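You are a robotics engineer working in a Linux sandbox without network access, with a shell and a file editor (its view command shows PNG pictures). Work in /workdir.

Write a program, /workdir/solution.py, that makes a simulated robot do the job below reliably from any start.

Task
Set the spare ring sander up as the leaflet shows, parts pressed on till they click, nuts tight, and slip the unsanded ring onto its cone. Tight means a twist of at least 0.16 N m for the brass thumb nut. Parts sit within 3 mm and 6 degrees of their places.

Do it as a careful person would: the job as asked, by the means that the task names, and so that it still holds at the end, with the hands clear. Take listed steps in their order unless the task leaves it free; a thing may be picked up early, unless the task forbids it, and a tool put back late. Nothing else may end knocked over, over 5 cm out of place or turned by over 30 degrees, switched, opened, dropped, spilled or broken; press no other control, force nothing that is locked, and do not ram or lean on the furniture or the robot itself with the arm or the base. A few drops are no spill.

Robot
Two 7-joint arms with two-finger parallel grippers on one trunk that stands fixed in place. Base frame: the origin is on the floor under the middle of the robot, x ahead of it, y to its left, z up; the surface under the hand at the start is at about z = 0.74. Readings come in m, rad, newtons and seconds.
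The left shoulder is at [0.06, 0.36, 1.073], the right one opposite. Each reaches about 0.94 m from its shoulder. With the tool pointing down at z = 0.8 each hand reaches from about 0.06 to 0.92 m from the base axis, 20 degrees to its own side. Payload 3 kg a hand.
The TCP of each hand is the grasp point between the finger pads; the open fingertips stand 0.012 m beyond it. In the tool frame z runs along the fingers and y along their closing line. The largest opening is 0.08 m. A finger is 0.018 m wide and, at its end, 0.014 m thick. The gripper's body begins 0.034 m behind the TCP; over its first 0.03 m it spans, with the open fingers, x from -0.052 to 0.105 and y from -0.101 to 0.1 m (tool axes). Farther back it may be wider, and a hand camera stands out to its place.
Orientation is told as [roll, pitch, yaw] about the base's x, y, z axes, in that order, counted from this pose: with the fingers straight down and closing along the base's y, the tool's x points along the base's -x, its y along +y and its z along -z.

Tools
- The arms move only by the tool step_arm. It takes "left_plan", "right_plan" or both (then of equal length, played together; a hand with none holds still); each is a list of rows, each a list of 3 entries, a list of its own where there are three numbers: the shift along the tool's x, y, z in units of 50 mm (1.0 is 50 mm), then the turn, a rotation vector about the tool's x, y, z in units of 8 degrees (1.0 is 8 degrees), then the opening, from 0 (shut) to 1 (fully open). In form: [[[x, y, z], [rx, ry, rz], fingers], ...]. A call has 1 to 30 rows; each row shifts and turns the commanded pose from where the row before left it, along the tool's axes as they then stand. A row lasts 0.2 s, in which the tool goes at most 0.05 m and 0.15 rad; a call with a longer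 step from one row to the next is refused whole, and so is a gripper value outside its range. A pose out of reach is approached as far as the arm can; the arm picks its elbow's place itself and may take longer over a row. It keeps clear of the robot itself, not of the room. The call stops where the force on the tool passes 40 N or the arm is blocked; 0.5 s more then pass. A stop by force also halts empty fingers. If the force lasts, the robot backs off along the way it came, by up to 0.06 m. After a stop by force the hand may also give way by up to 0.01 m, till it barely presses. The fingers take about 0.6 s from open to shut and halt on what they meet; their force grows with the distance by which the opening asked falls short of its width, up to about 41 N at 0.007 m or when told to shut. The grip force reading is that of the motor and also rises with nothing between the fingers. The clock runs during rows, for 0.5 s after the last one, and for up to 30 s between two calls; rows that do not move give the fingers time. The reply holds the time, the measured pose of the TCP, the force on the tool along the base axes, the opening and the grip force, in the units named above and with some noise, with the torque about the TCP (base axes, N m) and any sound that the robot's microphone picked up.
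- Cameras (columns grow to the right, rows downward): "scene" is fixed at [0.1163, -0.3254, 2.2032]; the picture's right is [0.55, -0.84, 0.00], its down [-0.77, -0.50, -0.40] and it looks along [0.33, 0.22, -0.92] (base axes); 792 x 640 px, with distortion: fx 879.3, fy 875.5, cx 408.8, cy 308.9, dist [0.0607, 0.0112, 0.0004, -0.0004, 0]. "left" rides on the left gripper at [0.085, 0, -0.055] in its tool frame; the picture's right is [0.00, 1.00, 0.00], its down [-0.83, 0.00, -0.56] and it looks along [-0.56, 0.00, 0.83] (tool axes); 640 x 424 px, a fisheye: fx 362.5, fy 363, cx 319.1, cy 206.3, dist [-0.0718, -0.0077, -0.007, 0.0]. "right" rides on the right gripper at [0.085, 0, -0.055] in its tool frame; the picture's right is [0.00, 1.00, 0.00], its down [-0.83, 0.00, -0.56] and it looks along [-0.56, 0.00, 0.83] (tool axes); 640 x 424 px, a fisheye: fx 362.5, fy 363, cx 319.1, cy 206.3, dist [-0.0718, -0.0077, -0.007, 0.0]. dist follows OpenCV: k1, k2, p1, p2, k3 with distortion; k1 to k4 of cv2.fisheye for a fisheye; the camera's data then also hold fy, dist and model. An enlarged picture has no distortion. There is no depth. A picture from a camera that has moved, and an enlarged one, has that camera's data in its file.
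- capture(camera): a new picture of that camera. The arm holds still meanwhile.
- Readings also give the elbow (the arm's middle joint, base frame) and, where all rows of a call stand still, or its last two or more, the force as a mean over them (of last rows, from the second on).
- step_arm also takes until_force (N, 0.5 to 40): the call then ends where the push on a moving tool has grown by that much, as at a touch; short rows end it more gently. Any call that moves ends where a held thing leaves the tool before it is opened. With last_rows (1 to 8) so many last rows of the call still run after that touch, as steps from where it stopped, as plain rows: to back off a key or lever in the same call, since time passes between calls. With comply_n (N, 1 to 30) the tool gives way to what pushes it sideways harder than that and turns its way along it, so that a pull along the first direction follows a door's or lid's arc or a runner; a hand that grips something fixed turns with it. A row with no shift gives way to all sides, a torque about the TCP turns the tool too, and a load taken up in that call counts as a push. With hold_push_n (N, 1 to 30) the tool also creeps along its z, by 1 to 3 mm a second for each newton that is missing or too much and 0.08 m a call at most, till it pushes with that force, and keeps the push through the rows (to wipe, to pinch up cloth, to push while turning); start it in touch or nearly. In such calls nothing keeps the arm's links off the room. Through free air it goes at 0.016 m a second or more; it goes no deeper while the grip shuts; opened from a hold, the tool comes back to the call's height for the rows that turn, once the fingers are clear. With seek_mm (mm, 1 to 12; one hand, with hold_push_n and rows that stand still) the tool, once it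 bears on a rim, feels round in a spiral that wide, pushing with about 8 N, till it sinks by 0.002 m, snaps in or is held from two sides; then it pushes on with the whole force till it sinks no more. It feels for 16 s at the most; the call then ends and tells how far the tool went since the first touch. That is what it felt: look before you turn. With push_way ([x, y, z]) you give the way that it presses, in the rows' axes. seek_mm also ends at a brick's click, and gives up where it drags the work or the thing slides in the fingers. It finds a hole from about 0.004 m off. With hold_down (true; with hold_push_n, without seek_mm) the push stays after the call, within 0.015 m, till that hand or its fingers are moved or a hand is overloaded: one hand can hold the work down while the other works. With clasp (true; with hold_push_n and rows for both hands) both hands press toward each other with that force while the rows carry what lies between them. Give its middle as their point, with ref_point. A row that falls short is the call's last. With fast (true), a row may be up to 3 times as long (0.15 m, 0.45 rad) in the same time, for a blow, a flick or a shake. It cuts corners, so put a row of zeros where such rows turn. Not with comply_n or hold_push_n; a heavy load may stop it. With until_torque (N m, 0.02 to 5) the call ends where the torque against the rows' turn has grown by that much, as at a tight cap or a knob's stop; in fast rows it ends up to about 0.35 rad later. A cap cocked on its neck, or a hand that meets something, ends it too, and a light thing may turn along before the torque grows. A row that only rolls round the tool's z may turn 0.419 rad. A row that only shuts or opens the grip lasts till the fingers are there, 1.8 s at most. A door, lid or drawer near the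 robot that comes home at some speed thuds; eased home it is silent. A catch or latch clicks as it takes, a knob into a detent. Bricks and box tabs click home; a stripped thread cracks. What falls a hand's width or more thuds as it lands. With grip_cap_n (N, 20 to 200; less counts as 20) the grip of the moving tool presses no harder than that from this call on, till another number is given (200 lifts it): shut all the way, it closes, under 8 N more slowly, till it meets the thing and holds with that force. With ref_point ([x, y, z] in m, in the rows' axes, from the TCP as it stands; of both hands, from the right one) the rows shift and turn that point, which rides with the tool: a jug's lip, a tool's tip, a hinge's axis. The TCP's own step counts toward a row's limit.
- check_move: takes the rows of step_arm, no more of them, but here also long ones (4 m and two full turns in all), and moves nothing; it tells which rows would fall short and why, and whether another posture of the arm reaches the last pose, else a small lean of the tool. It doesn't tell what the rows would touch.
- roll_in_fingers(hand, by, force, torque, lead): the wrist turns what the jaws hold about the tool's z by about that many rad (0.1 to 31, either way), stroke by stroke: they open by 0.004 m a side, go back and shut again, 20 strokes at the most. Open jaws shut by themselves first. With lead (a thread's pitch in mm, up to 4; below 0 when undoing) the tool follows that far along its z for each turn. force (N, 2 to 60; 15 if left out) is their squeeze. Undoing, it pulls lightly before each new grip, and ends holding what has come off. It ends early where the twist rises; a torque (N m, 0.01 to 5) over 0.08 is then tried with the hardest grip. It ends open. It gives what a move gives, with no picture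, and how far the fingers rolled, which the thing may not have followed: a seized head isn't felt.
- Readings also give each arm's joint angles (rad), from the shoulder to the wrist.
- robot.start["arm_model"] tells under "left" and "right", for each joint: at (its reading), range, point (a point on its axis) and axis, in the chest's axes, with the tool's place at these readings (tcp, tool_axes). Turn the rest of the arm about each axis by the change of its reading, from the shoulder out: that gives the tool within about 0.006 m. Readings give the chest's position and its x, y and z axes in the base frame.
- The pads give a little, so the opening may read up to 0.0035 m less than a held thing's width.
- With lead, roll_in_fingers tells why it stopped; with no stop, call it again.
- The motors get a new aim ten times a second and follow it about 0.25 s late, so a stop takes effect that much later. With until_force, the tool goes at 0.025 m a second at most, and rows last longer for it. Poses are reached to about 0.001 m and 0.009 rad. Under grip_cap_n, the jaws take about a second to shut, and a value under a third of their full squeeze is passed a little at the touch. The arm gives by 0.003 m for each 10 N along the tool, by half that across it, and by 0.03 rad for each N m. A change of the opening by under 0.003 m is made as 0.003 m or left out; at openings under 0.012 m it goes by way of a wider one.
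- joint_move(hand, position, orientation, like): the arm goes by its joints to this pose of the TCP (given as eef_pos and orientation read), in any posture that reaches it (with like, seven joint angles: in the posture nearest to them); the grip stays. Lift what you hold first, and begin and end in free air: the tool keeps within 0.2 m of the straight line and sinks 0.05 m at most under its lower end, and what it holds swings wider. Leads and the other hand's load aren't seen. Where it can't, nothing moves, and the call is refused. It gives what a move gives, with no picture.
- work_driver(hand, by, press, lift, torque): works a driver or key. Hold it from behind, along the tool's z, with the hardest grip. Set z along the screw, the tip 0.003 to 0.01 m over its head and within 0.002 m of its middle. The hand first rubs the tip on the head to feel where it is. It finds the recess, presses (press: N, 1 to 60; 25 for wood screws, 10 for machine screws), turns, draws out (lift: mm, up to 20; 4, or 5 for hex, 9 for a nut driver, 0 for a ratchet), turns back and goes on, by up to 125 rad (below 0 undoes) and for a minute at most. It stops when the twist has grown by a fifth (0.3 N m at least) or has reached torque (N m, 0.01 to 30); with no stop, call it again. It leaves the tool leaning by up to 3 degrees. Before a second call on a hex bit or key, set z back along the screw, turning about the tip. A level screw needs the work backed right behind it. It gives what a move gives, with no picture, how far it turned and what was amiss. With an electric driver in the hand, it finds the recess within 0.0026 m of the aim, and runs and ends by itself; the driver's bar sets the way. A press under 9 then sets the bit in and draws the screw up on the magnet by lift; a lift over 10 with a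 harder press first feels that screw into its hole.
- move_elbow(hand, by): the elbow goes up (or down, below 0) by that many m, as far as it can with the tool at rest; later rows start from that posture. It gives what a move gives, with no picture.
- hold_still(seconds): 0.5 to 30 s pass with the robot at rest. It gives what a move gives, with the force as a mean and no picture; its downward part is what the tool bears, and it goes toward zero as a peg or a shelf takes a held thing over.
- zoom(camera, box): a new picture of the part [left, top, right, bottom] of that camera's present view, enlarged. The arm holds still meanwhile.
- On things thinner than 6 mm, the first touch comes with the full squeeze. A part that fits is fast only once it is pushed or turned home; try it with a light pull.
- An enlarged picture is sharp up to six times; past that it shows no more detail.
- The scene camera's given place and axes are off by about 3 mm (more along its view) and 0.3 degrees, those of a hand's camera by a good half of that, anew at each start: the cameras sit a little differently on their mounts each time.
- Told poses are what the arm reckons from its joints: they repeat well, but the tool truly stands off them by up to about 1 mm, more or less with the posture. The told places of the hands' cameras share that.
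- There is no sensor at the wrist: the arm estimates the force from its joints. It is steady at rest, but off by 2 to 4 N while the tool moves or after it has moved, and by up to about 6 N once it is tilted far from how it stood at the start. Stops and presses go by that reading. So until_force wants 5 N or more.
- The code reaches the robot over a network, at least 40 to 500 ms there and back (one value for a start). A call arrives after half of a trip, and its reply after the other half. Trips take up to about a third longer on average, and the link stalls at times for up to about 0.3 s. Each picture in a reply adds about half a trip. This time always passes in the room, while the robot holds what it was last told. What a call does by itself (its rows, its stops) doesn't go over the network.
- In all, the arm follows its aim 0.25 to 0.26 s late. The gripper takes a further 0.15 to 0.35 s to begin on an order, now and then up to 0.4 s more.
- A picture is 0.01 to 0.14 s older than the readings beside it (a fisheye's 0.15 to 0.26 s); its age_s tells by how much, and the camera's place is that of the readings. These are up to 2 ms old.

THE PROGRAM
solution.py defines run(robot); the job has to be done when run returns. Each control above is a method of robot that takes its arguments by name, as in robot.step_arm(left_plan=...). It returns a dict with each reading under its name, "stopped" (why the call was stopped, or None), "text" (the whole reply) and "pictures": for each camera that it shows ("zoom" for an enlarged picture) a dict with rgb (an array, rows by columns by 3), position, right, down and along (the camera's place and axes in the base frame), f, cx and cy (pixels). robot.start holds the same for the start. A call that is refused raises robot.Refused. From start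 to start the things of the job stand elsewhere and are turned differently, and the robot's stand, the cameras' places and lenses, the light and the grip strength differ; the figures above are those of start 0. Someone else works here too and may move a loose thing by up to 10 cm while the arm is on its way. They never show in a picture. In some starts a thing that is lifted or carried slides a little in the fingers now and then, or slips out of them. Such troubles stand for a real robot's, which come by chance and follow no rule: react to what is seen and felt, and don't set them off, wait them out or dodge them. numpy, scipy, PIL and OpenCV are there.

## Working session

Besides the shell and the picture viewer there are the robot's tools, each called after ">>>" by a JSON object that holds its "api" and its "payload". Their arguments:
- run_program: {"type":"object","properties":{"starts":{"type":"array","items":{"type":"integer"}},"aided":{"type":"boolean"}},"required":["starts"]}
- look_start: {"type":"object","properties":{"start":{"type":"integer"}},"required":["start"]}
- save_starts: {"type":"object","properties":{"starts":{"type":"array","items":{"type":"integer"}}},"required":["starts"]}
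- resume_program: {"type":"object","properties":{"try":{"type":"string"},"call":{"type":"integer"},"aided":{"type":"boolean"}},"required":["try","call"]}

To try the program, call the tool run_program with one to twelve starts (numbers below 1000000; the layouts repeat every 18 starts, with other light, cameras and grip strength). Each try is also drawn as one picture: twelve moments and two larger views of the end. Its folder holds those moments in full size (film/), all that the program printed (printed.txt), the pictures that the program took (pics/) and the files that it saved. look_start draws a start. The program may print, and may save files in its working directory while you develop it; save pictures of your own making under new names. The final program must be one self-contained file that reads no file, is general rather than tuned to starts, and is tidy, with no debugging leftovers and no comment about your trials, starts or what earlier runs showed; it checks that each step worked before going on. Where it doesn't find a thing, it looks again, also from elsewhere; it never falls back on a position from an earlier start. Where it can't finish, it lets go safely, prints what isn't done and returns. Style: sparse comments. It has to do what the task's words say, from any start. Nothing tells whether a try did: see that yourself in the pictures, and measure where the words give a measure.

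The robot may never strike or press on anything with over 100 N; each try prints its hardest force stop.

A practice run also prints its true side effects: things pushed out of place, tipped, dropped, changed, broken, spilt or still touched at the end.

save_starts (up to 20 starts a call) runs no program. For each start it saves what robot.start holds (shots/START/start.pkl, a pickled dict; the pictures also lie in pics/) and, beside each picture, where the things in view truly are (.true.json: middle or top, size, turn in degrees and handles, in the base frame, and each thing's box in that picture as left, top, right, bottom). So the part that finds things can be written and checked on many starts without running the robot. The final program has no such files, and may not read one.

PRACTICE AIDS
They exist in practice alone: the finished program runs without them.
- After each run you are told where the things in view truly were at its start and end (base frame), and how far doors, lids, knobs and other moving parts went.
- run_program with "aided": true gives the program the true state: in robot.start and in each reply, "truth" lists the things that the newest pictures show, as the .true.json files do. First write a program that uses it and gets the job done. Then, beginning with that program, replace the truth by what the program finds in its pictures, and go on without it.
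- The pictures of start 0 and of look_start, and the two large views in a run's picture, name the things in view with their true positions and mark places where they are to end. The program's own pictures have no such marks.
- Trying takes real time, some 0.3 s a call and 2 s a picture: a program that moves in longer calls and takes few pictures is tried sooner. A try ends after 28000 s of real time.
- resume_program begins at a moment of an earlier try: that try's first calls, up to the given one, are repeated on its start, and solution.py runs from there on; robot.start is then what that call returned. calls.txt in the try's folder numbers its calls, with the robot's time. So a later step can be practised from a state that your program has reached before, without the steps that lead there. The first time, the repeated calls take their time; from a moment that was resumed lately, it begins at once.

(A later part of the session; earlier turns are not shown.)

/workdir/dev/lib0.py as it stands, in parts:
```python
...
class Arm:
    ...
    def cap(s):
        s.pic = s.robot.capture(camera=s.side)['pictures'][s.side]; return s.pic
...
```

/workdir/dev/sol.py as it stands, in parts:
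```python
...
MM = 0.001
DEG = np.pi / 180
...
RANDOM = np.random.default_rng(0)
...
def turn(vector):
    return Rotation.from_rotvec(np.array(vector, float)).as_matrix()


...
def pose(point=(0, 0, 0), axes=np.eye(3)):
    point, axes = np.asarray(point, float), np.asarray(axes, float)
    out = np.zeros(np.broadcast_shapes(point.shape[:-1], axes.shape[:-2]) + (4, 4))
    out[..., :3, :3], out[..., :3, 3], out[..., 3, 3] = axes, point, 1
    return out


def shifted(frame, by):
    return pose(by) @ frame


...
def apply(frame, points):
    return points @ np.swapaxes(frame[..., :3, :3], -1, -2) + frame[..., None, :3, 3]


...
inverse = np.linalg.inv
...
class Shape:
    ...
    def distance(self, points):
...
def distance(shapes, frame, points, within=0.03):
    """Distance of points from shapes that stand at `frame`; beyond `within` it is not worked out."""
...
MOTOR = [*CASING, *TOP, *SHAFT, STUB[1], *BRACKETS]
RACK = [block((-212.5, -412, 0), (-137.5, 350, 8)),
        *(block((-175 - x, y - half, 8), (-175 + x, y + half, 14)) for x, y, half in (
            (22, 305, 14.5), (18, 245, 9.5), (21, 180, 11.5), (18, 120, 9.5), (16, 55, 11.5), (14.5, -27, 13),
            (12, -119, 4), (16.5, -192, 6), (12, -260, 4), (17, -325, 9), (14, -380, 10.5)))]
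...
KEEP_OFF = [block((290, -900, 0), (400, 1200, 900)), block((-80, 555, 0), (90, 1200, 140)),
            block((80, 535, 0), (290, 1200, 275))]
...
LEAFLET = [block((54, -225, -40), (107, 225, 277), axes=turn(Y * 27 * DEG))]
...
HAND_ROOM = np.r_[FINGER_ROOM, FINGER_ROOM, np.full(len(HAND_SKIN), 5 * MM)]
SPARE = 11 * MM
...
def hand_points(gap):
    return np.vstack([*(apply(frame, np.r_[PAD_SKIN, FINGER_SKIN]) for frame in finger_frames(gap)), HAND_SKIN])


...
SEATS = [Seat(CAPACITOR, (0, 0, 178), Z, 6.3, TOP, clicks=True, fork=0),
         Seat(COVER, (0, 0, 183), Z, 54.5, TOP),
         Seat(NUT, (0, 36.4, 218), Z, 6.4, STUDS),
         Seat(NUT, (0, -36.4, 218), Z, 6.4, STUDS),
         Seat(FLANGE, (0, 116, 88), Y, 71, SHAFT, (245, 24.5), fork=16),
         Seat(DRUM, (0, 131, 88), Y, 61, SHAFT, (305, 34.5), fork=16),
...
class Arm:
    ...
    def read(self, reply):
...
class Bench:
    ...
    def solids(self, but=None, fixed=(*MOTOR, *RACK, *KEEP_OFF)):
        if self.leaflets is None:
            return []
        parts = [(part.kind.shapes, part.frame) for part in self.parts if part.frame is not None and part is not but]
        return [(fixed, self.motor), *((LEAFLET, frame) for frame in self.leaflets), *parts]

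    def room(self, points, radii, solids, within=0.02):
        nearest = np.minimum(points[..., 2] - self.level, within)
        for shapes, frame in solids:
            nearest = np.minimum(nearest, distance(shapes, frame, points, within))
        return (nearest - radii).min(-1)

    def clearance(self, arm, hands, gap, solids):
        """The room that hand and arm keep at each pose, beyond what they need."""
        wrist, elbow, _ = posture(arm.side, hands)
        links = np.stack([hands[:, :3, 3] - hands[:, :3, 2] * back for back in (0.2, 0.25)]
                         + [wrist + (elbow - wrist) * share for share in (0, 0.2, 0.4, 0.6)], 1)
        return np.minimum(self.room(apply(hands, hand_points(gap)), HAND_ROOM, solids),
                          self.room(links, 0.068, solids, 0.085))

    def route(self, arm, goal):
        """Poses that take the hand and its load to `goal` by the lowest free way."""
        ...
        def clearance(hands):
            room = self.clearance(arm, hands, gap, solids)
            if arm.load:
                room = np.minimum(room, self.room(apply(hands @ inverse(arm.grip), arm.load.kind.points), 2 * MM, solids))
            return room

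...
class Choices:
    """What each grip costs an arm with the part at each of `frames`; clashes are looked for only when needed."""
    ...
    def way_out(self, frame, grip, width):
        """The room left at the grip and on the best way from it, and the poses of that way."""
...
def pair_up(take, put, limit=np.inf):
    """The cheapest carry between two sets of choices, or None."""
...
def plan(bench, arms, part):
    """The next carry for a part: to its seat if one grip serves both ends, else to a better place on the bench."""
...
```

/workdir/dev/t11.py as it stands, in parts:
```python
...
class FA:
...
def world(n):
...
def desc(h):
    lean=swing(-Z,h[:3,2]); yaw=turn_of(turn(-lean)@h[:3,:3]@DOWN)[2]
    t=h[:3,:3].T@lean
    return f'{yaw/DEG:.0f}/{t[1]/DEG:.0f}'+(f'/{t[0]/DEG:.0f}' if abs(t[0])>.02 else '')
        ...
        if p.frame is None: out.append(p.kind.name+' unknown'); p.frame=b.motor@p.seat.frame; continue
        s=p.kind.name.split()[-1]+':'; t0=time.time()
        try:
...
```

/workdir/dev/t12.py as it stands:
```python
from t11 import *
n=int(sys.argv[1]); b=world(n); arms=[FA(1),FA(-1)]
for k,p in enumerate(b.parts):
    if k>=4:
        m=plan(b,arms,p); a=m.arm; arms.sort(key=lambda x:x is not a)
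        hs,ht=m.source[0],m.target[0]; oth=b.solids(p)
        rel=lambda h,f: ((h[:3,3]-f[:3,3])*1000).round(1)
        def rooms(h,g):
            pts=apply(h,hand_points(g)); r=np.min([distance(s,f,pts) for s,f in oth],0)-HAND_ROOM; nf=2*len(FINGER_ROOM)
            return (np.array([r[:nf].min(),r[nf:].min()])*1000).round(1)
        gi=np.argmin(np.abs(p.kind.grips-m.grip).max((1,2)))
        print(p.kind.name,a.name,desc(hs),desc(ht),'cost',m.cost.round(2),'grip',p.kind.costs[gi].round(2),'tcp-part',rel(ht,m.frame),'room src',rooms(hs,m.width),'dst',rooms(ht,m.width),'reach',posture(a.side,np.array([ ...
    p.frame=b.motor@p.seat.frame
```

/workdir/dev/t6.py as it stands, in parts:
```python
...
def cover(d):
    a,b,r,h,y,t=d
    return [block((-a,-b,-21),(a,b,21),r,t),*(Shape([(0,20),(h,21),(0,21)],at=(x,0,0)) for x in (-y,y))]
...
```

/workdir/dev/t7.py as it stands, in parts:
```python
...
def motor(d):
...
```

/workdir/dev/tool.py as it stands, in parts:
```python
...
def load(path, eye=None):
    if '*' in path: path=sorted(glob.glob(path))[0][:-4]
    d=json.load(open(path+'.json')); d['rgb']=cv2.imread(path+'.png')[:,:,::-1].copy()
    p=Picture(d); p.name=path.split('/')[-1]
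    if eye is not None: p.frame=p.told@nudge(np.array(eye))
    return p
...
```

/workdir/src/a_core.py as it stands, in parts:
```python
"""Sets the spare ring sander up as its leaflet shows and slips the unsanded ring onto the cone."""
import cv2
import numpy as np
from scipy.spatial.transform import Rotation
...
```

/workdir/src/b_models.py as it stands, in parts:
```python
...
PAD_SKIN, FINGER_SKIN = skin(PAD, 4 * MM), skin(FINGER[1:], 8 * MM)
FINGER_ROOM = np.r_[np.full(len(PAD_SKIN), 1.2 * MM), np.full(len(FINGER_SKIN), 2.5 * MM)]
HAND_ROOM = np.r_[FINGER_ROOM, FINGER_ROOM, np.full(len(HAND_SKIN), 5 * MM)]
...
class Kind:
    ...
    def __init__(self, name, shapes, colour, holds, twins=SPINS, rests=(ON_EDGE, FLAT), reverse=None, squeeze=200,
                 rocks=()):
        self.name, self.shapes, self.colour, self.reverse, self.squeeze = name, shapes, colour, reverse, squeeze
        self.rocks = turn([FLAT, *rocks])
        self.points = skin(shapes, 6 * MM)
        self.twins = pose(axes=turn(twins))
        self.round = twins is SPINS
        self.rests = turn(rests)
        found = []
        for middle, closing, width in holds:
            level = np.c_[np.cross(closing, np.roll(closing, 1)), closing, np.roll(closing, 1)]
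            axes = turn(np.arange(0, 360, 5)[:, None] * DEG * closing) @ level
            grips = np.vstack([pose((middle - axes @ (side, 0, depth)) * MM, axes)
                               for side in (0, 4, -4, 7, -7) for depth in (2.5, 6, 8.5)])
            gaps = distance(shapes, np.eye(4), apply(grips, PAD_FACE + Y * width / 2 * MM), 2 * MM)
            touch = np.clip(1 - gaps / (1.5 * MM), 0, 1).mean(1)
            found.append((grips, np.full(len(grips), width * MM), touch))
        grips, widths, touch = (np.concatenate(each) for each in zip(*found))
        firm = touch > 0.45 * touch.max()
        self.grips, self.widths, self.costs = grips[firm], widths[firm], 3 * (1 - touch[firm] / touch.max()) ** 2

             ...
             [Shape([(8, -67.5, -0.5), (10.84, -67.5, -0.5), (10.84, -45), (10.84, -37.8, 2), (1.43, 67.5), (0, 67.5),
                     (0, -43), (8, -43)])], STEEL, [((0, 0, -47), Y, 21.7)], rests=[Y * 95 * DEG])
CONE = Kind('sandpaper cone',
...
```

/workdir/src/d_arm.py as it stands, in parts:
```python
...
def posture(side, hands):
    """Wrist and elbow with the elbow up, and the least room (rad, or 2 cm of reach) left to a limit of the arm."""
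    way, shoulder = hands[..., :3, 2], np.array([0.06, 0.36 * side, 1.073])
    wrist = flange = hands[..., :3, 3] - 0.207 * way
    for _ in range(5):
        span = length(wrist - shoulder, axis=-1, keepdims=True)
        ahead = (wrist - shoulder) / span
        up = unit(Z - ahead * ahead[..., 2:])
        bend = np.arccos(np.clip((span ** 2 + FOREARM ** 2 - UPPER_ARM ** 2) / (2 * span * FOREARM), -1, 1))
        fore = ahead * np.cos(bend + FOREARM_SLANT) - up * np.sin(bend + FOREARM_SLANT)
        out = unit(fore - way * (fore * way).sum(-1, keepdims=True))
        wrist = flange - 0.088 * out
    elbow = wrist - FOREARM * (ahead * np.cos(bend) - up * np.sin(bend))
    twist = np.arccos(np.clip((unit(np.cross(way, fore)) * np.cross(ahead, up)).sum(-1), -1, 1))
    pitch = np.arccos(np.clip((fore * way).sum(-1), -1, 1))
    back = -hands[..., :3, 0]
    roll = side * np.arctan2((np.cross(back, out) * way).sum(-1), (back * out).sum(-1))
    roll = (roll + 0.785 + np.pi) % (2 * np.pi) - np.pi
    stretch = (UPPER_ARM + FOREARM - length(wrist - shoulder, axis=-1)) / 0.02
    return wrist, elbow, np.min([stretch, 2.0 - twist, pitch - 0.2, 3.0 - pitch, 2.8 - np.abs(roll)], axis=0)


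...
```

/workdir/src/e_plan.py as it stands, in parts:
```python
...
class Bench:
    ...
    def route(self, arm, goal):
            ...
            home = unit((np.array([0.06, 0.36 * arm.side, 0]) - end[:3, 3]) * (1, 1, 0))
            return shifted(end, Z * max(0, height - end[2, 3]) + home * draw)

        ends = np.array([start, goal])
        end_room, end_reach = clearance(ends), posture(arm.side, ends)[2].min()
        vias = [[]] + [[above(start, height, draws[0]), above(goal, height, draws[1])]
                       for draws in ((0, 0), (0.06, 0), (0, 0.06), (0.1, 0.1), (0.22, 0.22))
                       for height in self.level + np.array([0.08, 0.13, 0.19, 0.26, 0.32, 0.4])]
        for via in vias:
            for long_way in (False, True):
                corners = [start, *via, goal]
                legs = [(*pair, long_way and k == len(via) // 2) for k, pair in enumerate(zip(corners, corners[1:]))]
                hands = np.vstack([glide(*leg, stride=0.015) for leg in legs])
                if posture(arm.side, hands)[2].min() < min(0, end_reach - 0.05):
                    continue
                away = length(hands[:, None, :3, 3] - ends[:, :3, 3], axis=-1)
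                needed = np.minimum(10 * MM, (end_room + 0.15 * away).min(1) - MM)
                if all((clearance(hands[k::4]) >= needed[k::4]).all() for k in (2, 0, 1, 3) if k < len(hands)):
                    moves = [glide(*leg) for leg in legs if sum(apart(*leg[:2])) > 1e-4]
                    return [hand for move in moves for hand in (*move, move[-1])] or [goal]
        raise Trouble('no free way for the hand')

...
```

```bash
cd /workdir; grep -n -i "taper\|cone" dev/e7.py dev/e8.py | head -20; sed -n 1,200p runs/009_start5/solution.py | sed -n '/^def run/,$p' | head -90
```

```text
dev/e7.py:25:        print([(t['name'],t['centre'],t['yaw'],t['tilt']) for t in robot.capture(camera=a.side)['truth'] if t['name'] in('steel taper','sandpaper cone','brass clamp ring','unsanded ring')])
dev/e7.py:29:        slide(Rr,'steel taper',[0,-0.0095-0.022,0.76],-1,-20,0.0,0.023,0.123+0.022,0.118,[12,20])
dev/e7.py:30:        if A: slide(Rr,'sandpaper cone',[0,-0.175-0.030,0.761],-1,-10,0.0,0.027,0.237+0.03,0.17,[8,16],cap=20)
dev/e7.py:31:        else: slide(Rr,'sandpaper cone',[0,-0.175-0.010,0.761],-1,-10,0.0,0.027,0.237+0.01,0.15,[8],cap=20)
def run(robot):
    L, Rr = Arm(robot,'left'), Arm(robot,'right')
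    def say(tag,a=L): print(tag, 'W%.0f'%(time.time()-T0), brief(a.r,a.side).replace('the force on the tool changed by as much as was asked','UF').replace("; the commanded pose now lies on the row's line, as far along as the tool got",''))
    th=robot.start['truth']
    json.dump({k:str(v)[:3000] for k,v in robot.start.items() if k!='pictures'},open('start_dump.json','w'))
    d=[t for t in th if t['name']=='emery drum'][0]['centre']
    F=np.array([d[0]+0.175,d[1]-0.305,0]); 
    cov=[t for t in th if t['name']=='capacitor cover']
    cov=cov[0]['yaw'] if cov else None
    print(F,cov)
    def slide(a,name,c,sgn,tilt,off,w,start,end,press,cap=200,gz=None):
        R=yp(-90*sgn,tilt); e=np.array([0,sgn,0.]); c=np.array(c)+[F[0]-0.175,F[1],0]
        g=c+off*e; g[2]=max(g[2]+0.002,0.7558+0.012*np.cos(np.radians(tilt))+0.007*abs(np.sin(np.radians(tilt))))
        if gz: g[2]=gz
        a.play(a.rows([([a.p[0],a.p[1],0.92],None),([g[0],g[1],0.9],R),(g+[0,0,0.02],R)],grip=min(1,(w+0.016)/0.08)))
        a.go(g,R); a.still(1,grip=0,grip_cap_n=cap); say(name+' shut',a); a.still(2); say('held',a); h=a.p-c
        S=F+[0,0,0.828]+h
        a.play(a.rows([([g[0],g[1],0.9],R),(S+e*(start+0.02)+[0,0,0.06],R),(S+e*(start+0.02),R)])); a.go(S+e*(start+0.005),R); say('pre',a)
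        print([(t['centre'],t['yaw'],t['tilt']) for t in robot.zoom(camera=a.side,box=[169,120,469,420])['truth'] if t['name']==name])
        a.go(S+e*(end-0.004),R,until_force=6,step=0.004); say('touch',a); print('  along',(a.p-S)@e)
        for f in press:
            a.still(8,hold_push_n=f,push_way=list(-e@a.R)); say(f'push{f}',a); print('  along',(a.p-S)@e)
        a.still(1,grip=min(1,(w+0.012)/0.08)); a.go(a.p-0.06*a.R[:,2]); say('clear',a)
        print([(t['name'],t['centre'],t['yaw'],t['tilt']) for t in robot.capture(camera=a.side)['truth'] if t['name'] in('steel taper','sandpaper cone','brass clamp ring','unsanded ring')])
    if abs(F[1]-0.1)>0.01:
        L.go([0.45,0.45,1.12], yp(0))
        A=abs(F[1]-0.05)<0.01
        slide(Rr,'steel taper',[0,-0.0095-0.022,0.76],-1,-20,0.0,0.023,0.123+0.022,0.118,[12,20])
        if A: slide(Rr,'sandpaper cone',[0,-0.175-0.030,0.761],-1,-10,0.0,0.027,0.237+0.03,0.17,[8,16],cap=20)
        else: slide(Rr,'sandpaper cone',[0,-0.175-0.010,0.761],-1,-10,0.0,0.027,0.237+0.01,0.15,[8],cap=20)
        slide(Rr,'brass clamp ring',[0,-0.325,0.762],-1,0,0.005,0.028,0.268,0.165,[8,14,20,29])
        slide(Rr,'unsanded ring',[0,-0.38,0.759],-1,0,0.004,0.022,0.268,0.18,[5] if A else [], cap=20 if A else 200)
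        look(Rr,F+[0,-0.18,0.828],90,35,0.22,k=2)
    else:
        Rr.go([0.45,-0.45,1.12], yp(0))
        c=np.array([0.849,0.43,0.761]); c=np.array([t for t in th if t['name']=='capacitor cover'][0]['centre'])
        R=yp(cov-180,-8); L.go([c[0],c[1],1.0],R,grip=0.85); L.go([c[0],c[1],0.770],R); L.still(1,grip=0); say('shut')
        L.go(L.p+[0,0,0.25]); L.go(F+[0,0,1.02],yp(-90,-8)); L.go(F+[0,0,0.957+0.03+0.004]); L.still(2); say('above studs')
        L.go(F+[0,0,0.92],until_force=6,step=0.004); say('touch')
        L.still(1,grip=0.85); L.go(L.p+[0,0,0.08])
        c=np.array([0.461,0.263,0.748])
        L.go([c[0],c[1],1.0],yp(0),grip=0.45); L.go([c[0],c[1],0.7555]); say('at'); L.still(1,grip=0); say('shut')
        L.go(L.p+[0,0,0.24]); S=F+[0,0.0365,0]
        L.go(S+[0,0,1.0],yp(85)); L.go(S+[0,0,0.957+0.0155+0.003]); L.still(2); say('above stud')
        L.go(S+[0,0,0.95],until_force=5,step=0.002); say('touch'); print(tr(robot,'brass thumb nut','left'))
        L.still(1,grip=0.40)
        for i in range(6):
            L.still(1,grip=0.0,grip_cap_n=20); say('grip')
            L.play([[[0,0,0.4/6.283*0.02],[0,0,0.4/np.radians(8)],0]]*13); say('turn')
            if L.r['stopped']: break
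            L.still(1,grip=0.40)
            L.play([[[0,0,0],[0,0,-0.4/np.radians(8)],0.40]]*13); say('back')
            if i in(0,5): print(tr(robot,'brass thumb nut','left'))
        L.still(1,grip=0.40,grip_cap_n=200)
        for tq in (0.2,0.2,0.3,0.45,0.7):
            L.take(robot.roll_in_fingers(hand='left',by=15,lead=1.0,torque=tq)); say(f'roll {tq}'); print(tr(robot,'brass thumb nut','left'))
```

```bash
cd /workdir; python3 - <<'E'
s=open('src/b_models.py').read()
s=s.replace("for depth in (2.5, 6, 8.5)])","for depth in (2.5, 6, 8.5, 10)])")
s=s.replace("firm = touch > 0.45 * touch.max()","firm = touch > 0.35 * touch.max()")
s=s.replace("[((0, 0, -47), Y, 21.7)]","[((0, 0, height), Y, 21.7) for height in (-50, -44)]")
s=s.replace("np.full(len(PAD_SKIN), 1.2 * MM)","np.full(len(PAD_SKIN), 1.0 * MM)")
open('src/b_models.py','w').write(s)
E
cd dev; python3 -c "import tool"; python3 t12.py 0 >/tmp/a.txt 2>&1 & python3 t12.py 1 >/tmp/b.txt 2>&1; wait; cat /tmp/a.txt /tmp/b.txt
```

```text
flange L -89/-10/15 -90/-10 cost 1.54 grip 0.55 tcp-part [0.  5.7 9.2] room src [1.7 3.9] dst [4.9 1.3] reach [0.53 0.57]
emery drum L -89/-10/15 -90/-10 cost 0.59 grip 0.03 tcp-part [0.  1.  5.9] room src [ 5.9 25. ] dst [9.5 6.8] reach [0.55 0.56]
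felt wheel L -91/5/15 -90/5 cost 0.86 grip 0.57 tcp-part [0.  6.5 6.6] room src [ 4.3 24.6] dst [3.4 7. ] reach [0.57 0.64]
flange L -90/0/15 -90/0 cost 1.35 grip 1.01 tcp-part [ 0.  7. 10.] room src [ 2.8 13.8] dst [ 2.  13.1] reach [0.56 0.6 ]
locking collar L -90/0 -90/0 cost 1.82 grip 0.38 tcp-part [0.  4.  8.5] room src [2.5 3.1] dst [ 1.5 14. ] reach [0.22 0.59]
dust pan R -9/15 90/15 cost 0.71 grip 0.0 tcp-part [-53.6   0.6  10.4] room src [27.5 25. ] dst [27.5 17.6] reach [0.8  0.61]
steel taper R 90/-15 90/-15 cost 2.45 grip 0.58 tcp-part [ 0.  34.7  7.8] room src [1.3 3.1] dst [ 2.5 13.3] reach [0.19 0.58]
sandpaper cone R 90/5 90/5 cost 1.42 grip 0.35 tcp-part [ 0.  42.7  8.5] room src [ 2.4 25. ] dst [2.8 5. ] reach [0.26 0.74]
clamp ring R 90/20 90/20 cost 1.79 grip 0.62 tcp-part [ 0.  -3.7 10.4] room src [ 3. 25.] dst [1.9 2.7] reach [0.38 0.94]
unsanded ring R 90/10 90/10 cost 3.03 grip 0.63 tcp-part [ 0.  -2.2 10.5] room src [ 1.2 25. ] dst [ 0.5 21.3] reach [0.19 0.77]
flange L -89/-10/15 -91/-10/-15 cost 1.72 grip 0.55 tcp-part [-2.4  5.7  8.8] room src [1.7 3.9] dst [4.9 1.3] reach [0.59 0.48]
emery drum L -89/-5/15 -91/-5/-15 cost 0.67 grip 0.24 tcp-part [-2.2  0.7  8.2] room src [ 9. 25.] dst [9.6 2.6] reach [0.61 0.56]
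felt wheel L -90/0/15 -90/0/-15 cost 0.92 grip 0.56 tcp-part [-1.6  7.   5.8] room src [ 4.5 25. ] dst [4.  8.5] reach [0.77 0.6 ]
flange L -90/0 -90/0/-15 cost 1.28 grip 0.69 tcp-part [-2.2  7.   8.2] room src [ 6. 25.] dst [ 1.8 11.6] reach [0.52 0.57]
locking collar L -90/0 -90/0/-15 cost 0.91 grip 0.38 tcp-part [-2.2  4.   8.2] room src [2.5 3.1] dst [ 1.5 14. ] reach [0.66 0.55]
dust pan R 34/-0 0/-0 cost 0.74 grip 0.0 tcp-part [  4.  -68.6  14. ] room src [27.5 24.2] dst [27.5 25. ] reach [0.66 0.52]
steel taper R 90/-15 90/-15 cost 2.34 grip 0.58 tcp-part [ 0.  34.7  7.8] room src [1.3 3.1] dst [ 2.5 13.3] reach [0.2  0.63]
sandpaper cone R 90/-10 90/-10 cost 1.69 grip 0.23 tcp-part [ 0.  44.5  9.1] room src [ 1.7 22.8] dst [ 2.5 19.2] reach [0.22 0.6 ]
clamp ring R -90/10 -90/10 cost 1.77 grip 0.64 tcp-part [ 0.  -8.4  7.2] room src [ 1.8 25. ] dst [2.  4.2] reach [0.34 0.61]
unsanded ring R 90/0 90/0 cost 2.58 grip 0.65 tcp-part [ 0. -4. 10.] room src [ 2. 25.] dst [ 0.6 25. ] reach [0.24 0.57]
```

```bash
cd /workdir; sed -i 's/2.0 - twist, pitch - 0.2, 3.0 - pitch/2.0 - twist, 2.5 * (pitch - 0.17), 3.0 - pitch/' src/d_arm.py; cd dev; cat > t13.py <<'E'
from t11 import *
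b=world(0); arms=[FA(1),FA(-1)]
b.parts[0].frame=b.motor@SEATS[0].frame
p=b.parts[1]; m=plan(b,arms,p); a=m.arm
a.gap=a.opening=m.width+SPARE; print(len(b.route(a,m.source[-1]))); a.pose=m.source[-1]; a.load=p; a.grip=m.grip; a.opening=m.width; f=p.frame; p.frame=None
print(f, m.source[:,:3,3])
goal=shifted(m.target[0],p.seat.way*(p.seat.depth+.014))
for h in (a.pose,*[shifted(a.pose,Z*z) for z in (.01,.02,.04,.06,.1,.15,.2)],goal): print(b.clearance(a,h[None],.047,b.solids())*1000, b.room(apply(h[None]@inverse(a.grip),p.kind.points),2*MM,b.solids())*1000, posture(1,h[None])[2])
b=world(2); print([(p.kind.name,p.frame is not None and (p.frame-b.motor)[:3,3]) for p in b.parts[:4]], b.motor[:3,3])
for k in (0,1): b.parts[k].frame=b.motor@SEATS[k].frame
p=b.parts[2]
for a in arms:
    t=Choices(b,a,p,p.frame@p.kind.twins); f=Choices(b,a,p,b.motor@p.seat.frame@p.kind.twins,True); print(t.best.min(),f.best.min(),(t.best+f.best).min())
    for c in (t,f):
        m=pair_up(c,c); print(m and (m.cost,desc(m.source[0])))
E
python3 t13.py
```

```text
19
[[-0.87 -0.48  0.    0.79]
 [ 0.48 -0.87  0.    0.22]
 [ 0.    0.    1.    0.76]
 [ 0.    0.    0.    1.  ]] [[0.8  0.23 0.77]
 [0.8  0.23 0.78]
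 [0.8  0.23 0.83]]
[15.] [6.96] [1.61]
[15.] [6.93] [1.61]
[15.] [7.07] [1.62]
[15.] [11.17] [1.62]
[15.] [18.] [1.62]
[15.] [18.] [1.63]
[15.] [18.] [1.64]
[15.] [18.] [1.53]
[15.] [17.32] [1.84]
[('capacitor', False), ('capacitor cover', array([-0.33,  0.2 ,  0.02])), ('thumb nut', array([-0.07,  0.11,  0.01])), ('thumb nut', array([-0.14,  0.39,  0.01]))] [0.79 0.1  0.74]
0.0008553718605414707 0.0008553718605414707 0.0017107437210829414
None
(np.float64(0.0017107437210829414), '0/-0')
1.174039552262753 0.3840451007321655 1.7495490272283463
None
(np.float64(0.7897602003729669), '30/-25')
```

```bash
cd /workdir; python3 - <<'E'
s=open('src/e_plan.py').read()
s=s.replace("        for via in vias:\n            for long_way in (False, True):","        for wanted, via in itertools.product((10 * MM, 4 * MM, MM), vias):\n            for long_way in (False, True):")
s=s.replace("needed = np.minimum(10 * MM,","needed = np.minimum(wanted,")
open('src/e_plan.py','w').write(s)
s=open('src/a_core.py').read()
s=s.replace("import cv2\n","import itertools\n\nimport cv2\n")
open('src/a_core.py','w').write(s)
E
grep -h -i "capacitor\|nut" runs/010_start20/printed.txt | cut -c1-300 | head; ls runs/010_start20 runs/010_start20/pics | head -40; python3 - <<'E'
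import json
for n in range(18):
    out=[]
    for cam in ('scene','left','right'):
        for t in json.load(open(f'/workdir/shots/{n}/pics/000_{cam}.true.json'))['things']:
            if t['name'] in('black capacitor','capacitor cover','brass thumb nut','blue dust pan') and not any(o[1]==t['centre'] for o in out): out.append((t['name'],t['centre']))
    print(n,sorted(o[0].split()[-1] for o in out))
E
```

```text
t 0.0 start [('steel flange', [0.612, 0.345, 0.765], -90.0, 90), ('brass thumb nut', [0.648, 0.493, 0.748], 1.0, 0)]
runs/010_start20:
calls.txt
film
film.png
pics
printed.txt
solution.py

runs/010_start20/pics:
000_left.json
000_left.png
000_right.json
000_right.png
000_scene.json
000_scene.png
005_left.json
005_left.png
008_left.json
008_left.png
012_zoom.json
012_zoom.png
013_zoom.json
013_zoom.png
016_zoom.json
016_zoom.png
020_zoom.json
020_zoom.png
026_right.json
026_right.png
030_right.json
030_right.png
033_zoom.json
033_zoom.png
034_zoom.json
034_zoom.png
038_zoom.json
038_zoom.png
041_zoom.json
041_zoom.png
044_scene.json
0 ['capacitor', 'cover', 'nut', 'nut', 'pan']
1 ['capacitor', 'cover', 'nut', 'nut', 'pan']
2 ['cover', 'nut', 'nut', 'pan']
3 ['capacitor', 'cover', 'nut', 'nut', 'pan']
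4 ['capacitor', 'cover', 'nut', 'nut', 'pan']
5 ['capacitor', 'cover', 'nut', 'nut', 'pan']
6 ['capacitor', 'cover', 'nut', 'nut', 'pan']
7 ['capacitor', 'cover', 'nut', 'nut', 'pan']
8 ['capacitor', 'cover', 'nut', 'nut', 'pan']
9 ['capacitor', 'cover', 'nut', 'nut', 'pan']
10 ['capacitor', 'cover', 'nut', 'nut', 'pan']
11 ['capacitor', 'cover', 'nut', 'nut', 'pan']
12 ['capacitor', 'cover', 'nut', 'nut', 'pan']
13 ['capacitor', 'cover', 'nut', 'nut', 'pan']
14 ['capacitor', 'cover', 'nut', 'nut', 'pan']
15 ['capacitor', 'cover', 'nut', 'nut', 'pan']
16 ['capacitor', 'cover', 'nut', 'nut', 'pan']
17 ['capacitor', 'cover', 'nut', 'pan']
```

```bash
cd /workdir/dev; sed -i 's/^    for p in b.parts:\n        if p.frame is None: out/XX/' t11.py; python3 - <<'E'
s=open('t11.py').read()
s=s.replace("        s=p.kind.name.split()[-1]+':'; t0=time.time()","        if os.environ.get('LOOSE') and p.seat.pocket is not None: p.frame=b.motor@p.seat.frame; continue\n        s=p.kind.name.split()[-1]+':'; t0=time.time()")
open('t11.py','w').write(s)
E
python3 -c "import tool"; export LOOSE=1; python3 t11.py 0 2 4 6 8 10 12 14 16 >/tmp/a.txt 2>&1 & python3 t11.py 1 3 5 7 9 11 13 15 17 >/tmp/b.txt 2>&1; wait; cat /tmp/a.txt /tmp/b.txt | sort -n
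```

```text
0 19s capacitor: L-112/45>-60/-35@[-4.26.](2.1) L-150/-20>-90/-20(0.8) [15s] | cover: L-119/-5>-90/-5(0.1) | nut: L56/-0>0/-0(0.0) | nut: L179/-15>-75/-15(0.2) | pan: R-9/-0>90/-0(0.5)
1 19s capacitor: L-157/45>-150/35@[-4.41.](2.1) L-150/-25>-120/55@[-4.41.](2.0) R150/30>90/30(2.5) [16s] | cover: R-156/5>90/5(0.7) | nut: L178/30>150/30(1.5) | nut: R2/15>-75/15(0.7) | pan: R124/-0>90/-0(0.0)
2 16s capacitor unknown | cover: L-107/-20>-90/-20(0.4) | nut: TROUBLE no grip will do [14s] | nut: L91/-0>0/-0(0.0) | pan: R77/-0>90/-0(0.5)
3 21s capacitor: L-86/-30>60/50@[-7.26.](2.0) L150/-30>-90/-30(2.0) [19s] | cover: L-142/-30>-90/-30(0.8) | nut: L173/35>-150/35(1.9) | nut: L8/20>165/20(0.4) | pan: R82/-0>90/-0(0.5)
4 20s capacitor: L-132/-30>-0/50@[-19.44.](2.0) L-90/30>90/30(1.8) [16s] | cover: L-33/-30>-90/-30(1.7) | nut: L166/30>-150/30(1.6) | nut: L52/20>165/20(0.4) | pan: R-5/-0>90/-0(0.5)
5 24s capacitor: L-154/-0>-0/-0@[-4.44.](0.0) L-90/50>180/-30@[-4.44.](2.7) L90/5>-90/5(0.0) [21s] | cover: L-120/-0>-90/-0(0.0) | nut: L-167/-0>0/-0(0.0) | nut: L-107/-0>0/-0(0.0) | pan: R-54/-0>90/-0(0.5)
6 55s capacitor: L-3/10>-60/10@[-34.8.](0.2) L-150/50>-150/-30@[-34.8.](2.7) L-60/30>90/30(1.3) [51s] | cover: L-16/-30>-90/-30(1.6) | nut: L0/10>-150/10(0.1) | nut: L47/5>165/5(0.0) | pan: R77/-0>90/-0(0.5)
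7 18s capacitor: L116/50>-120/-30@[-7.23.](1.9) L-30/20>90/20(1.3) [13s] | cover: L40/-0>-90/-0(0.0) | nut: L44/-0>0/-0(0.0) | nut: L-28/-0>0/-0(0.3) | pan: R16/-0>90/-0(0.5)
8 49s capacitor: TROUBLE no grip will do [45s] | cover: L-39/-20>-90/-20(1.1) | nut: L-155/-0>0/-0(0.0) | nut: L-15/10>-150/10(0.1) | pan: R24/-0>90/-0(0.5)
9 21s capacitor: L18/-0>-90/0@[-10.44.](0.0) L0/50>-30/-30@[-10.44.](2.4) L-120/-0>-90/-0(0.0) [11s] | cover: L-71/-0>-90/-0(0.0) | nut: L177/-15>-150/-15(0.2) | nut: TROUBLE no grip will do [8s] | pan: R15/-0>90/-0(0.5)
10 61s capacitor: TROUBLE no grip will do [34s] | cover: L41/-10>-90/-10(0.1) | nut: L91/40>-150/40(1.8) [7s] | nut: TROUBLE no grip will do [19s] | pan: R-7/-0>90/-0(0.5)
11 53s capacitor: TROUBLE no grip will do [50s] | cover: L-5/-0>-90/-0(0.0) | nut: L-165/-15>-75/-15(0.2) | nut: L-85/-0>0/-0(0.0) | pan: R-19/0>-0/0(0.5)
12 40s capacitor: L-14/-0>-0/-0@[-7.44.](0.0) L-90/50>180/-30@[-7.44.](2.7) L90/-10>-90/-10(1.4) [32s] | cover: L-89/-10>-90/-10(0.1) | nut: L122/35>-150/35(2.1) [7s] | nut: L-33/15>165/15(0.2) | pan: R-51/-0>90/-0(0.5)
13 66s capacitor: L38/-0>180/-0@[-4.29.](0.0) L90/50>-150/-30@[-4.29.](1.9) L-60/35>90/35(1.6) [35s] | cover: L-166/30>90/30(1.8) [7s] | nut: L-166/-0>0/-0(0.0) | nut: R155/45>120/45(2.4) [22s] | pan: R80/-0>90/-0(0.0)
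14 5s capacitor: L-28/-20>-90/60@[-4.41.](3.8) L-0/-0>-90/-0(0.0) | cover: TROUBLE no grip will do | nut: L-173/-0>0/-0(0.0) | nut: L176/-15>-75/-15(0.2) | pan: R65/-0>90/-0(0.5)
15 17s capacitor: L-105/45>-90/-35@[-28.44.](3.1) L-180/-10>-90/-10(0.9) [11s] | cover: L-68/-0>-90/-0(0.0) | nut: L-111/-0>0/-0(0.0) | nut: TROUBLE no grip will do [4s] | pan: R100/-0>90/-0(0.5)
16 19s capacitor: L29/45>-150/-35@[-28.44.](2.1) L-60/35>90/35(1.6) [17s] | cover: L45/-10>-90/-10(0.1) | nut: L-11/-0>0/-0(0.0) | nut: L-92/-5>-45/-5(0.0) | pan: R-43/-0>90/-0(0.5)
17 7s capacitor: R157/55>60/-25@[-31.26.](3.2) R150/-0>90/-0(0.0) TROUBLE no free way for the hand [6s] | cover: L24/-0>-90/-0(0.5) | nut: L-17/5>-150/5(0.0) | thumb nut unknown | pan: R88/-0>90/-0(0.5)
```

```bash
cd /workdir/dev; cat > t14.py <<'E'
from t11 import *
def diag(n,k):
    b=world(n)
    for j in range(k): b.parts[j].frame=b.motor@SEATS[j].frame
    p=b.parts[k]; kind=p.kind; print('layout',n,kind.name,'rel',((p.frame-b.motor)[:3,3]*1000).round(),'F',b.motor[:2,3],'xy-axes',p.frame[:2,1].round(2))
    tw=pose(axes=turn(np.arange(0,360,7.5)[:,None]*DEG*Z)) if kind.round else kind.twins
    names=['MOTOR','RACK','KEEP','LEAF']; sol=[(MOTOR,b.motor),(RACK,b.motor),(KEEP_OFF,b.motor),(LEAFLET,b.leaflets[0])]
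    for q in b.parts:
        if q is not p and q.frame is not None: sol.append((q.kind.shapes,q.frame)); names.append(q.kind.name)
    for arm in (FA(1),FA(-1)):
        c=Choices(b,arm,p,p.frame@tw); idx=np.argwhere(np.isfinite(c.costs)); print('  ',arm.name,'reachable',len(idx))
        if not len(idx): continue
        idx=idx[RANDOM.permutation(len(idx))[:1500]]; res=[]
        for r,g in idx:
            h=c.frames[r]@c.grips[g]; pts=apply(h,hand_points(c.widths[g]+SPARE))
            D=np.array([distance(s,f,pts) for s,f in sol])-HAND_ROOM; i,j=np.unravel_index(D.argmin(),D.shape)
            res.append((D.min(),desc(h),names[i],(apply(inverse(h),pts[j][None])[0]*1000).round(),c.widths[g],r,g))
        res.sort(key=lambda x:-x[0])
        for x in res[:3]: print('     ',round(x[0]*1000,1),*x[1:5],'way_out',round(1000*c.way_out(c.frames[x[5]],c.grips[x[6]],x[4])[0],1))
for a in sys.argv[1:]: diag(*map(int,a.split(',')))
E
python3 t14.py 2,2 8,0 9,3 10,0 >/tmp/a.txt 2>&1 & python3 t14.py 10,3 11,0 14,1 15,3 >/tmp/b.txt 2>&1; wait; cat /tmp/a.txt /tmp/b.txt
```

```text
layout 2 thumb nut rel [-65. 113.   8.] F [0.79 0.1 ] xy-axes [1.   0.05]
   L reachable 8484
      1.4 -177/30 MOTOR [ 32.  94. -64.] 0.0227 way_out 0
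      1.2 -20/-15 MOTOR [-45. -16. -41.] 0.0227 way_out 0.1
      1.1 -20/-25 felt wheel [103.  13. -80.] 0.0227 way_out 1.1
   R reachable 175
      -3.1 -170/40 felt wheel [-32. -78. -64.] 0.0227 way_out 0
      -4.1 -170/45 MOTOR [ 22.  97. -34.] 0.0227 way_out 0
      -4.5 -170/40 MOTOR [ 22.  97. -34.] 0.0227 way_out 0
layout 8 capacitor rel [ 79. 122.  13.] F [0.79 0.05] xy-axes [-0.85  0.53]
   L reachable 173
      -38.7 148/50 MOTOR [ 16. 102. -44.] 0.032 way_out 0
      -38.7 148/50 MOTOR [ 17. 102. -44.] 0.032 way_out 0
      -40.5 148/50 MOTOR [ 16. 102. -44.] 0.032 way_out 0
   R reachable 0
layout 9 thumb nut rel [82. 78.  8.] F [0.74 0.05] xy-axes [0.8 0.6]
   L reachable 4753
      -3.0 82/40 MOTOR [ 32.  94. -64.] 0.0227 way_out 0
      -4.4 82/45 MOTOR [ 22.  86. -64.] 0.0227 way_out 0
      -6.5 82/45 MOTOR [ 22.  86. -64.] 0.0227 way_out 0
   R reachable 0
layout 10 capacitor rel [86. 72. 13.] F [0.79 0.  ] xy-axes [-0.97  0.24]
   L reachable 219
      -60.0 166/45 MOTOR [  8. 102. -78.] 0.032 way_out 0
      -60.4 166/55 MOTOR [ 24. 102. -93.] 0.032 way_out 0
      -60.6 166/50 MOTOR [ 24. 102. -93.] 0.032 way_out 0
   R reachable 0
layout 10 thumb nut rel [-51. -96.   8.] F [0.79 0.  ] xy-axes [-1.  0.]
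   L reachable 2548
      -5.2 -173/50 MOTOR [ 88. -13. -45.] 0.0227 way_out 0
      -5.8 -173/50 MOTOR [ 88. -13. -45.] 0.0227 way_out 0
      -6.0 -165/50 MOTOR [103. -13. -45.] 0.0227 way_out 0
   R reachable 7714
      -8.0 52/-25 MOTOR [-52.   8. -41.] 0.0227 way_out 0
      -8.2 -83/50 MOTOR [110.   6. -45.] 0.0227 way_out 0
      -8.2 98/-25 MOTOR [-52.  -8. -41.] 0.0227 way_out 0
layout 11 capacitor rel [ 25. 132.  13.] F [0.79 0.1 ] xy-axes [-0.33 -0.95]
   L reachable 1820
      -5.9 -109/-20 MOTOR [-22. -32. -64.] 0.032 way_out 0
      -6.2 -109/-25 MOTOR [-52.  -8. -41.] 0.032 way_out 0
      -6.2 -109/-25 MOTOR [-22. -32. -64.] 0.032 way_out 0
   R reachable 0
layout 14 capacitor cover rel [168. 148.  21.] F [0.74 0.  ] xy-axes [ 0.31 -0.95]
   L reachable 0
   R reachable 0
layout 15 thumb nut rel [106. 118.   8.] F [0.74 0.  ] xy-axes [ 0.68 -0.73]
   L reachable 2280
      -2.7 -159/10 MOTOR [-32.  78. -93.] 0.0227 way_out 0
      -3.4 -145/15 MOTOR [ -43.    7. -133.] 0.0227 way_out 0
      -3.6 -145/15 MOTOR [ -43.    7. -134.] 0.0227 way_out 0
   R reachable 0
```

```bash
cd /workdir
cat dev/pp.sh; for r in 008_start5 008_start7; do echo $r; grep -A14 "black locking collar shut" runs/$r/printed.txt | sed -E 's/ (o|T|g)=\[?[^]=]*\]? / /g' | cut -c1-200; done; for r in 009_start5 009_start7; do echo $r; grep -E "shut|along|push|touch" runs/$r/printed.txt | sed -E 's/ W[0-9]+ t=[0-9.]+ p=\[[^]]*\] o=\[[^]]*\]//; s/ T=\[[^]]*\]//' | cut -c1-130 | paste -sd' ' | sed 's/ \([a-z ]* shut\)/\n\1/g; s/stop=None//g; s/along/@/g' | sed -E 's/(@ -?0\.[0-9]{4})[0-9]*/\1/g' | cut -c1-900; done
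```

```text
#!/bin/bash
sed -e 's/; the commanded pose now lies[^]]*//' -e 's/stopped in row/row/g' -e 's/the force on the tool changed by as much as was asked/UF/' -e "s/'stops so far[^']*',\?//" -e 's/(the readings are from after the stop)[^]]*//' -e 's/ o=\[[^]]*\]//' -e 's/ T=\[[^]]*\]//' $1 | grep -v ^STOPPED | cut -c1-${2:-200}
008_start5
black locking collar shut W352 t=80.9 p=[0.5623, 0.0596, 0.7678] F=[-1.1, 0.4, -1.1] op=0.0247 stop=None []
pre W366 t=84.9 p=[0.7372, 0.199, 0.8345] F=[-1.7, 1.3, 1.2] op=0.0247 stop=None []
[([0.737, 0.194, 0.827], -140.0, 90)]
STOPPED stopped in row 4 (left hand): the force on the tool changed by as much as was asked; the commanded pose now lies on the row's line, as far along as the tool got
touch W373 t=86.6 p=[0.7377, 0.1915, 0.8348] F=[-1.7, -0.2, -0.4] op=0.0247 stop=stopped in row 4 (left hand): UF ["stopped in row 4 (left hand): UF"]
  along 0.1869
push12 W379 t=88.5 p=[0.7377, 0.1919, 0.8349] F=[-6.1, 12.9, 4.1] op=0.0247 stop=None []
  along 0.1873
push20 W385 t=90.4 p=[0.7373, 0.179, 0.8349] F=[-5.6, 17.2, 3.4] op=0.0247 stop=None []
  along 0.1744
push29 W393 t=92.3 p=[0.7373, 0.178, 0.835] F=[-10.2, 29.0, 6.5] op=0.0247 stop=None ['heard: snap']
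  along 0.1734
clear W401 t=95.4 p=[0.7371, 0.1612, 0.8944] F=[-1.9, 0.1, -1.6] op=0.0376 stop=None []
[([0.737, 0.174, 0.828], 0.0, 90)]
008_start7
009_start5
steel
taper shut F=[0.6, 1.3, 1.2] op=0.0218 g=49.0  [] STOPPED stopped in row 5 (right hand): the force on the tool changed by as much as was asked; the commanded pose now lies on the r touch F=[0.9, 0.7, -0.5] op=0.0218 g=49.0 stop=stopped in row 5 (right hand): UF ["stopped in row 5 (right hand): UF"]   @ 0.1401 push12 F=[-3.3, -12.5, 1.0] op=0.0218 g=49.2  []   @ 0.1216 push20 F=[-5.3, -19.7, 1.7] op=0.0218 g=48.7  []   @ 0.1214
sandpaper cone shut F=[-1.1, 0.7, 1.1] op=0.0263 g=16.2  [] touch F=[0.8, 0.1, 0.0] op=0.0266 g=17.9  []   @ 0.1470 push8 F=[-0.1, -7.9, 0.7] op=0.0266 g=17.7  []   @ 0.1457
brass clamp ring shut F=[0.3, 0.7, 1.8] op=0.0275 g=49.2  [] touch F=[0.4, -0.6, -0.1] op=0.0275 g=49.0  []   @ 0.1602 push8 F=[-0.1, -7.6, 0.1] op=0.0275 g=48.9  []   @ 0.1598 push14 F=[0.2, -14.0, 0.5] op=0.0275 g=48.9  []   @ 0.1594 push20 F=[-3.5, -19.3, 1.7] op=0.0275 g=49.0  ['heard: snap, snap']   @ 0.1571 push29 F=[-3.1, -24.5, -0.8] op=0.0277 g=49.1  []   @ 0.1467
unsanded ring shut F=[-1.5, 0.7, 1.5] op=0.0214 g=48.8  [] touch F=[0.3, -3.2, -0.1] op=0.0214 g=48.9  []   @ 0.1769
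009_start7
steel
taper shut F=[-0.2, 0.6, -0.2] op=0.0217 g=43.3  [] STOPPED stopped in row 5 (right hand): the force on the tool changed by as much as was asked; the commanded pose now lies on the r touch F=[-1.5, -0.8, -3.3] op=0.0217 g=42.9 stop=stopped in row 5 (right hand): UF ["stopped in row 5 (right hand): UF"]   @ 0.1404 push12 F=[-7.0, -11.3, 0.4] op=0.0217 g=42.9  []   @ 0.1402 push20 F=[-8.6, -20.1, -0.2] op=0.0219 g=42.7  []   @ 0.1394
sandpaper cone shut F=[-0.9, 1.2, -1.1] op=0.0206 g=20.2  [] touch F=[-2.0, -1.2, -0.8] op=0.0199 g=17.8  []   @ 0.1654 push8 F=[-0.5, 0.7, -1.5] op=0.0199 g=18.5  []   @ 0.1455 push16 F=[-4.3, -15.7, 0.9] op=0.0206 g=20.4  []   @ 0.1276
brass clamp ring shut F=[-1.2, 0.8, -0.5] op=0.0276 g=43.0  [] touch F=[-1.4, -0.2, -0.2] op=0.0276 g=42.4  []   @ 0.1609 push8 F=[-0.1, 1.1, -1.1] op=0.0276 g=43.4  []   @ 0.1354 push14 F=[-4.0, -14.3, 2.6] op=0.0276 g=42.7  []   @ 0.1232 push20 F=[-7.1, -20.9, 3.7] op=0.0276 g=42.7  []   @ 0.1227 push29 F=[-9.3, -29.6, 4.1] op=0.0276 g=43.0  []   @ 0.1221
unsanded ring shut F=[0.5, 0.8, -0.2] op=0.0219 g=17.1  [] touch F=[-0.6, 0.5, -0.1] op=0.0219 g=17.0  []   @ 0.1754 push5 F=[0.8, -0.4, -1.3] op=0.0219 g=16.5  []   @ 0.1592
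```

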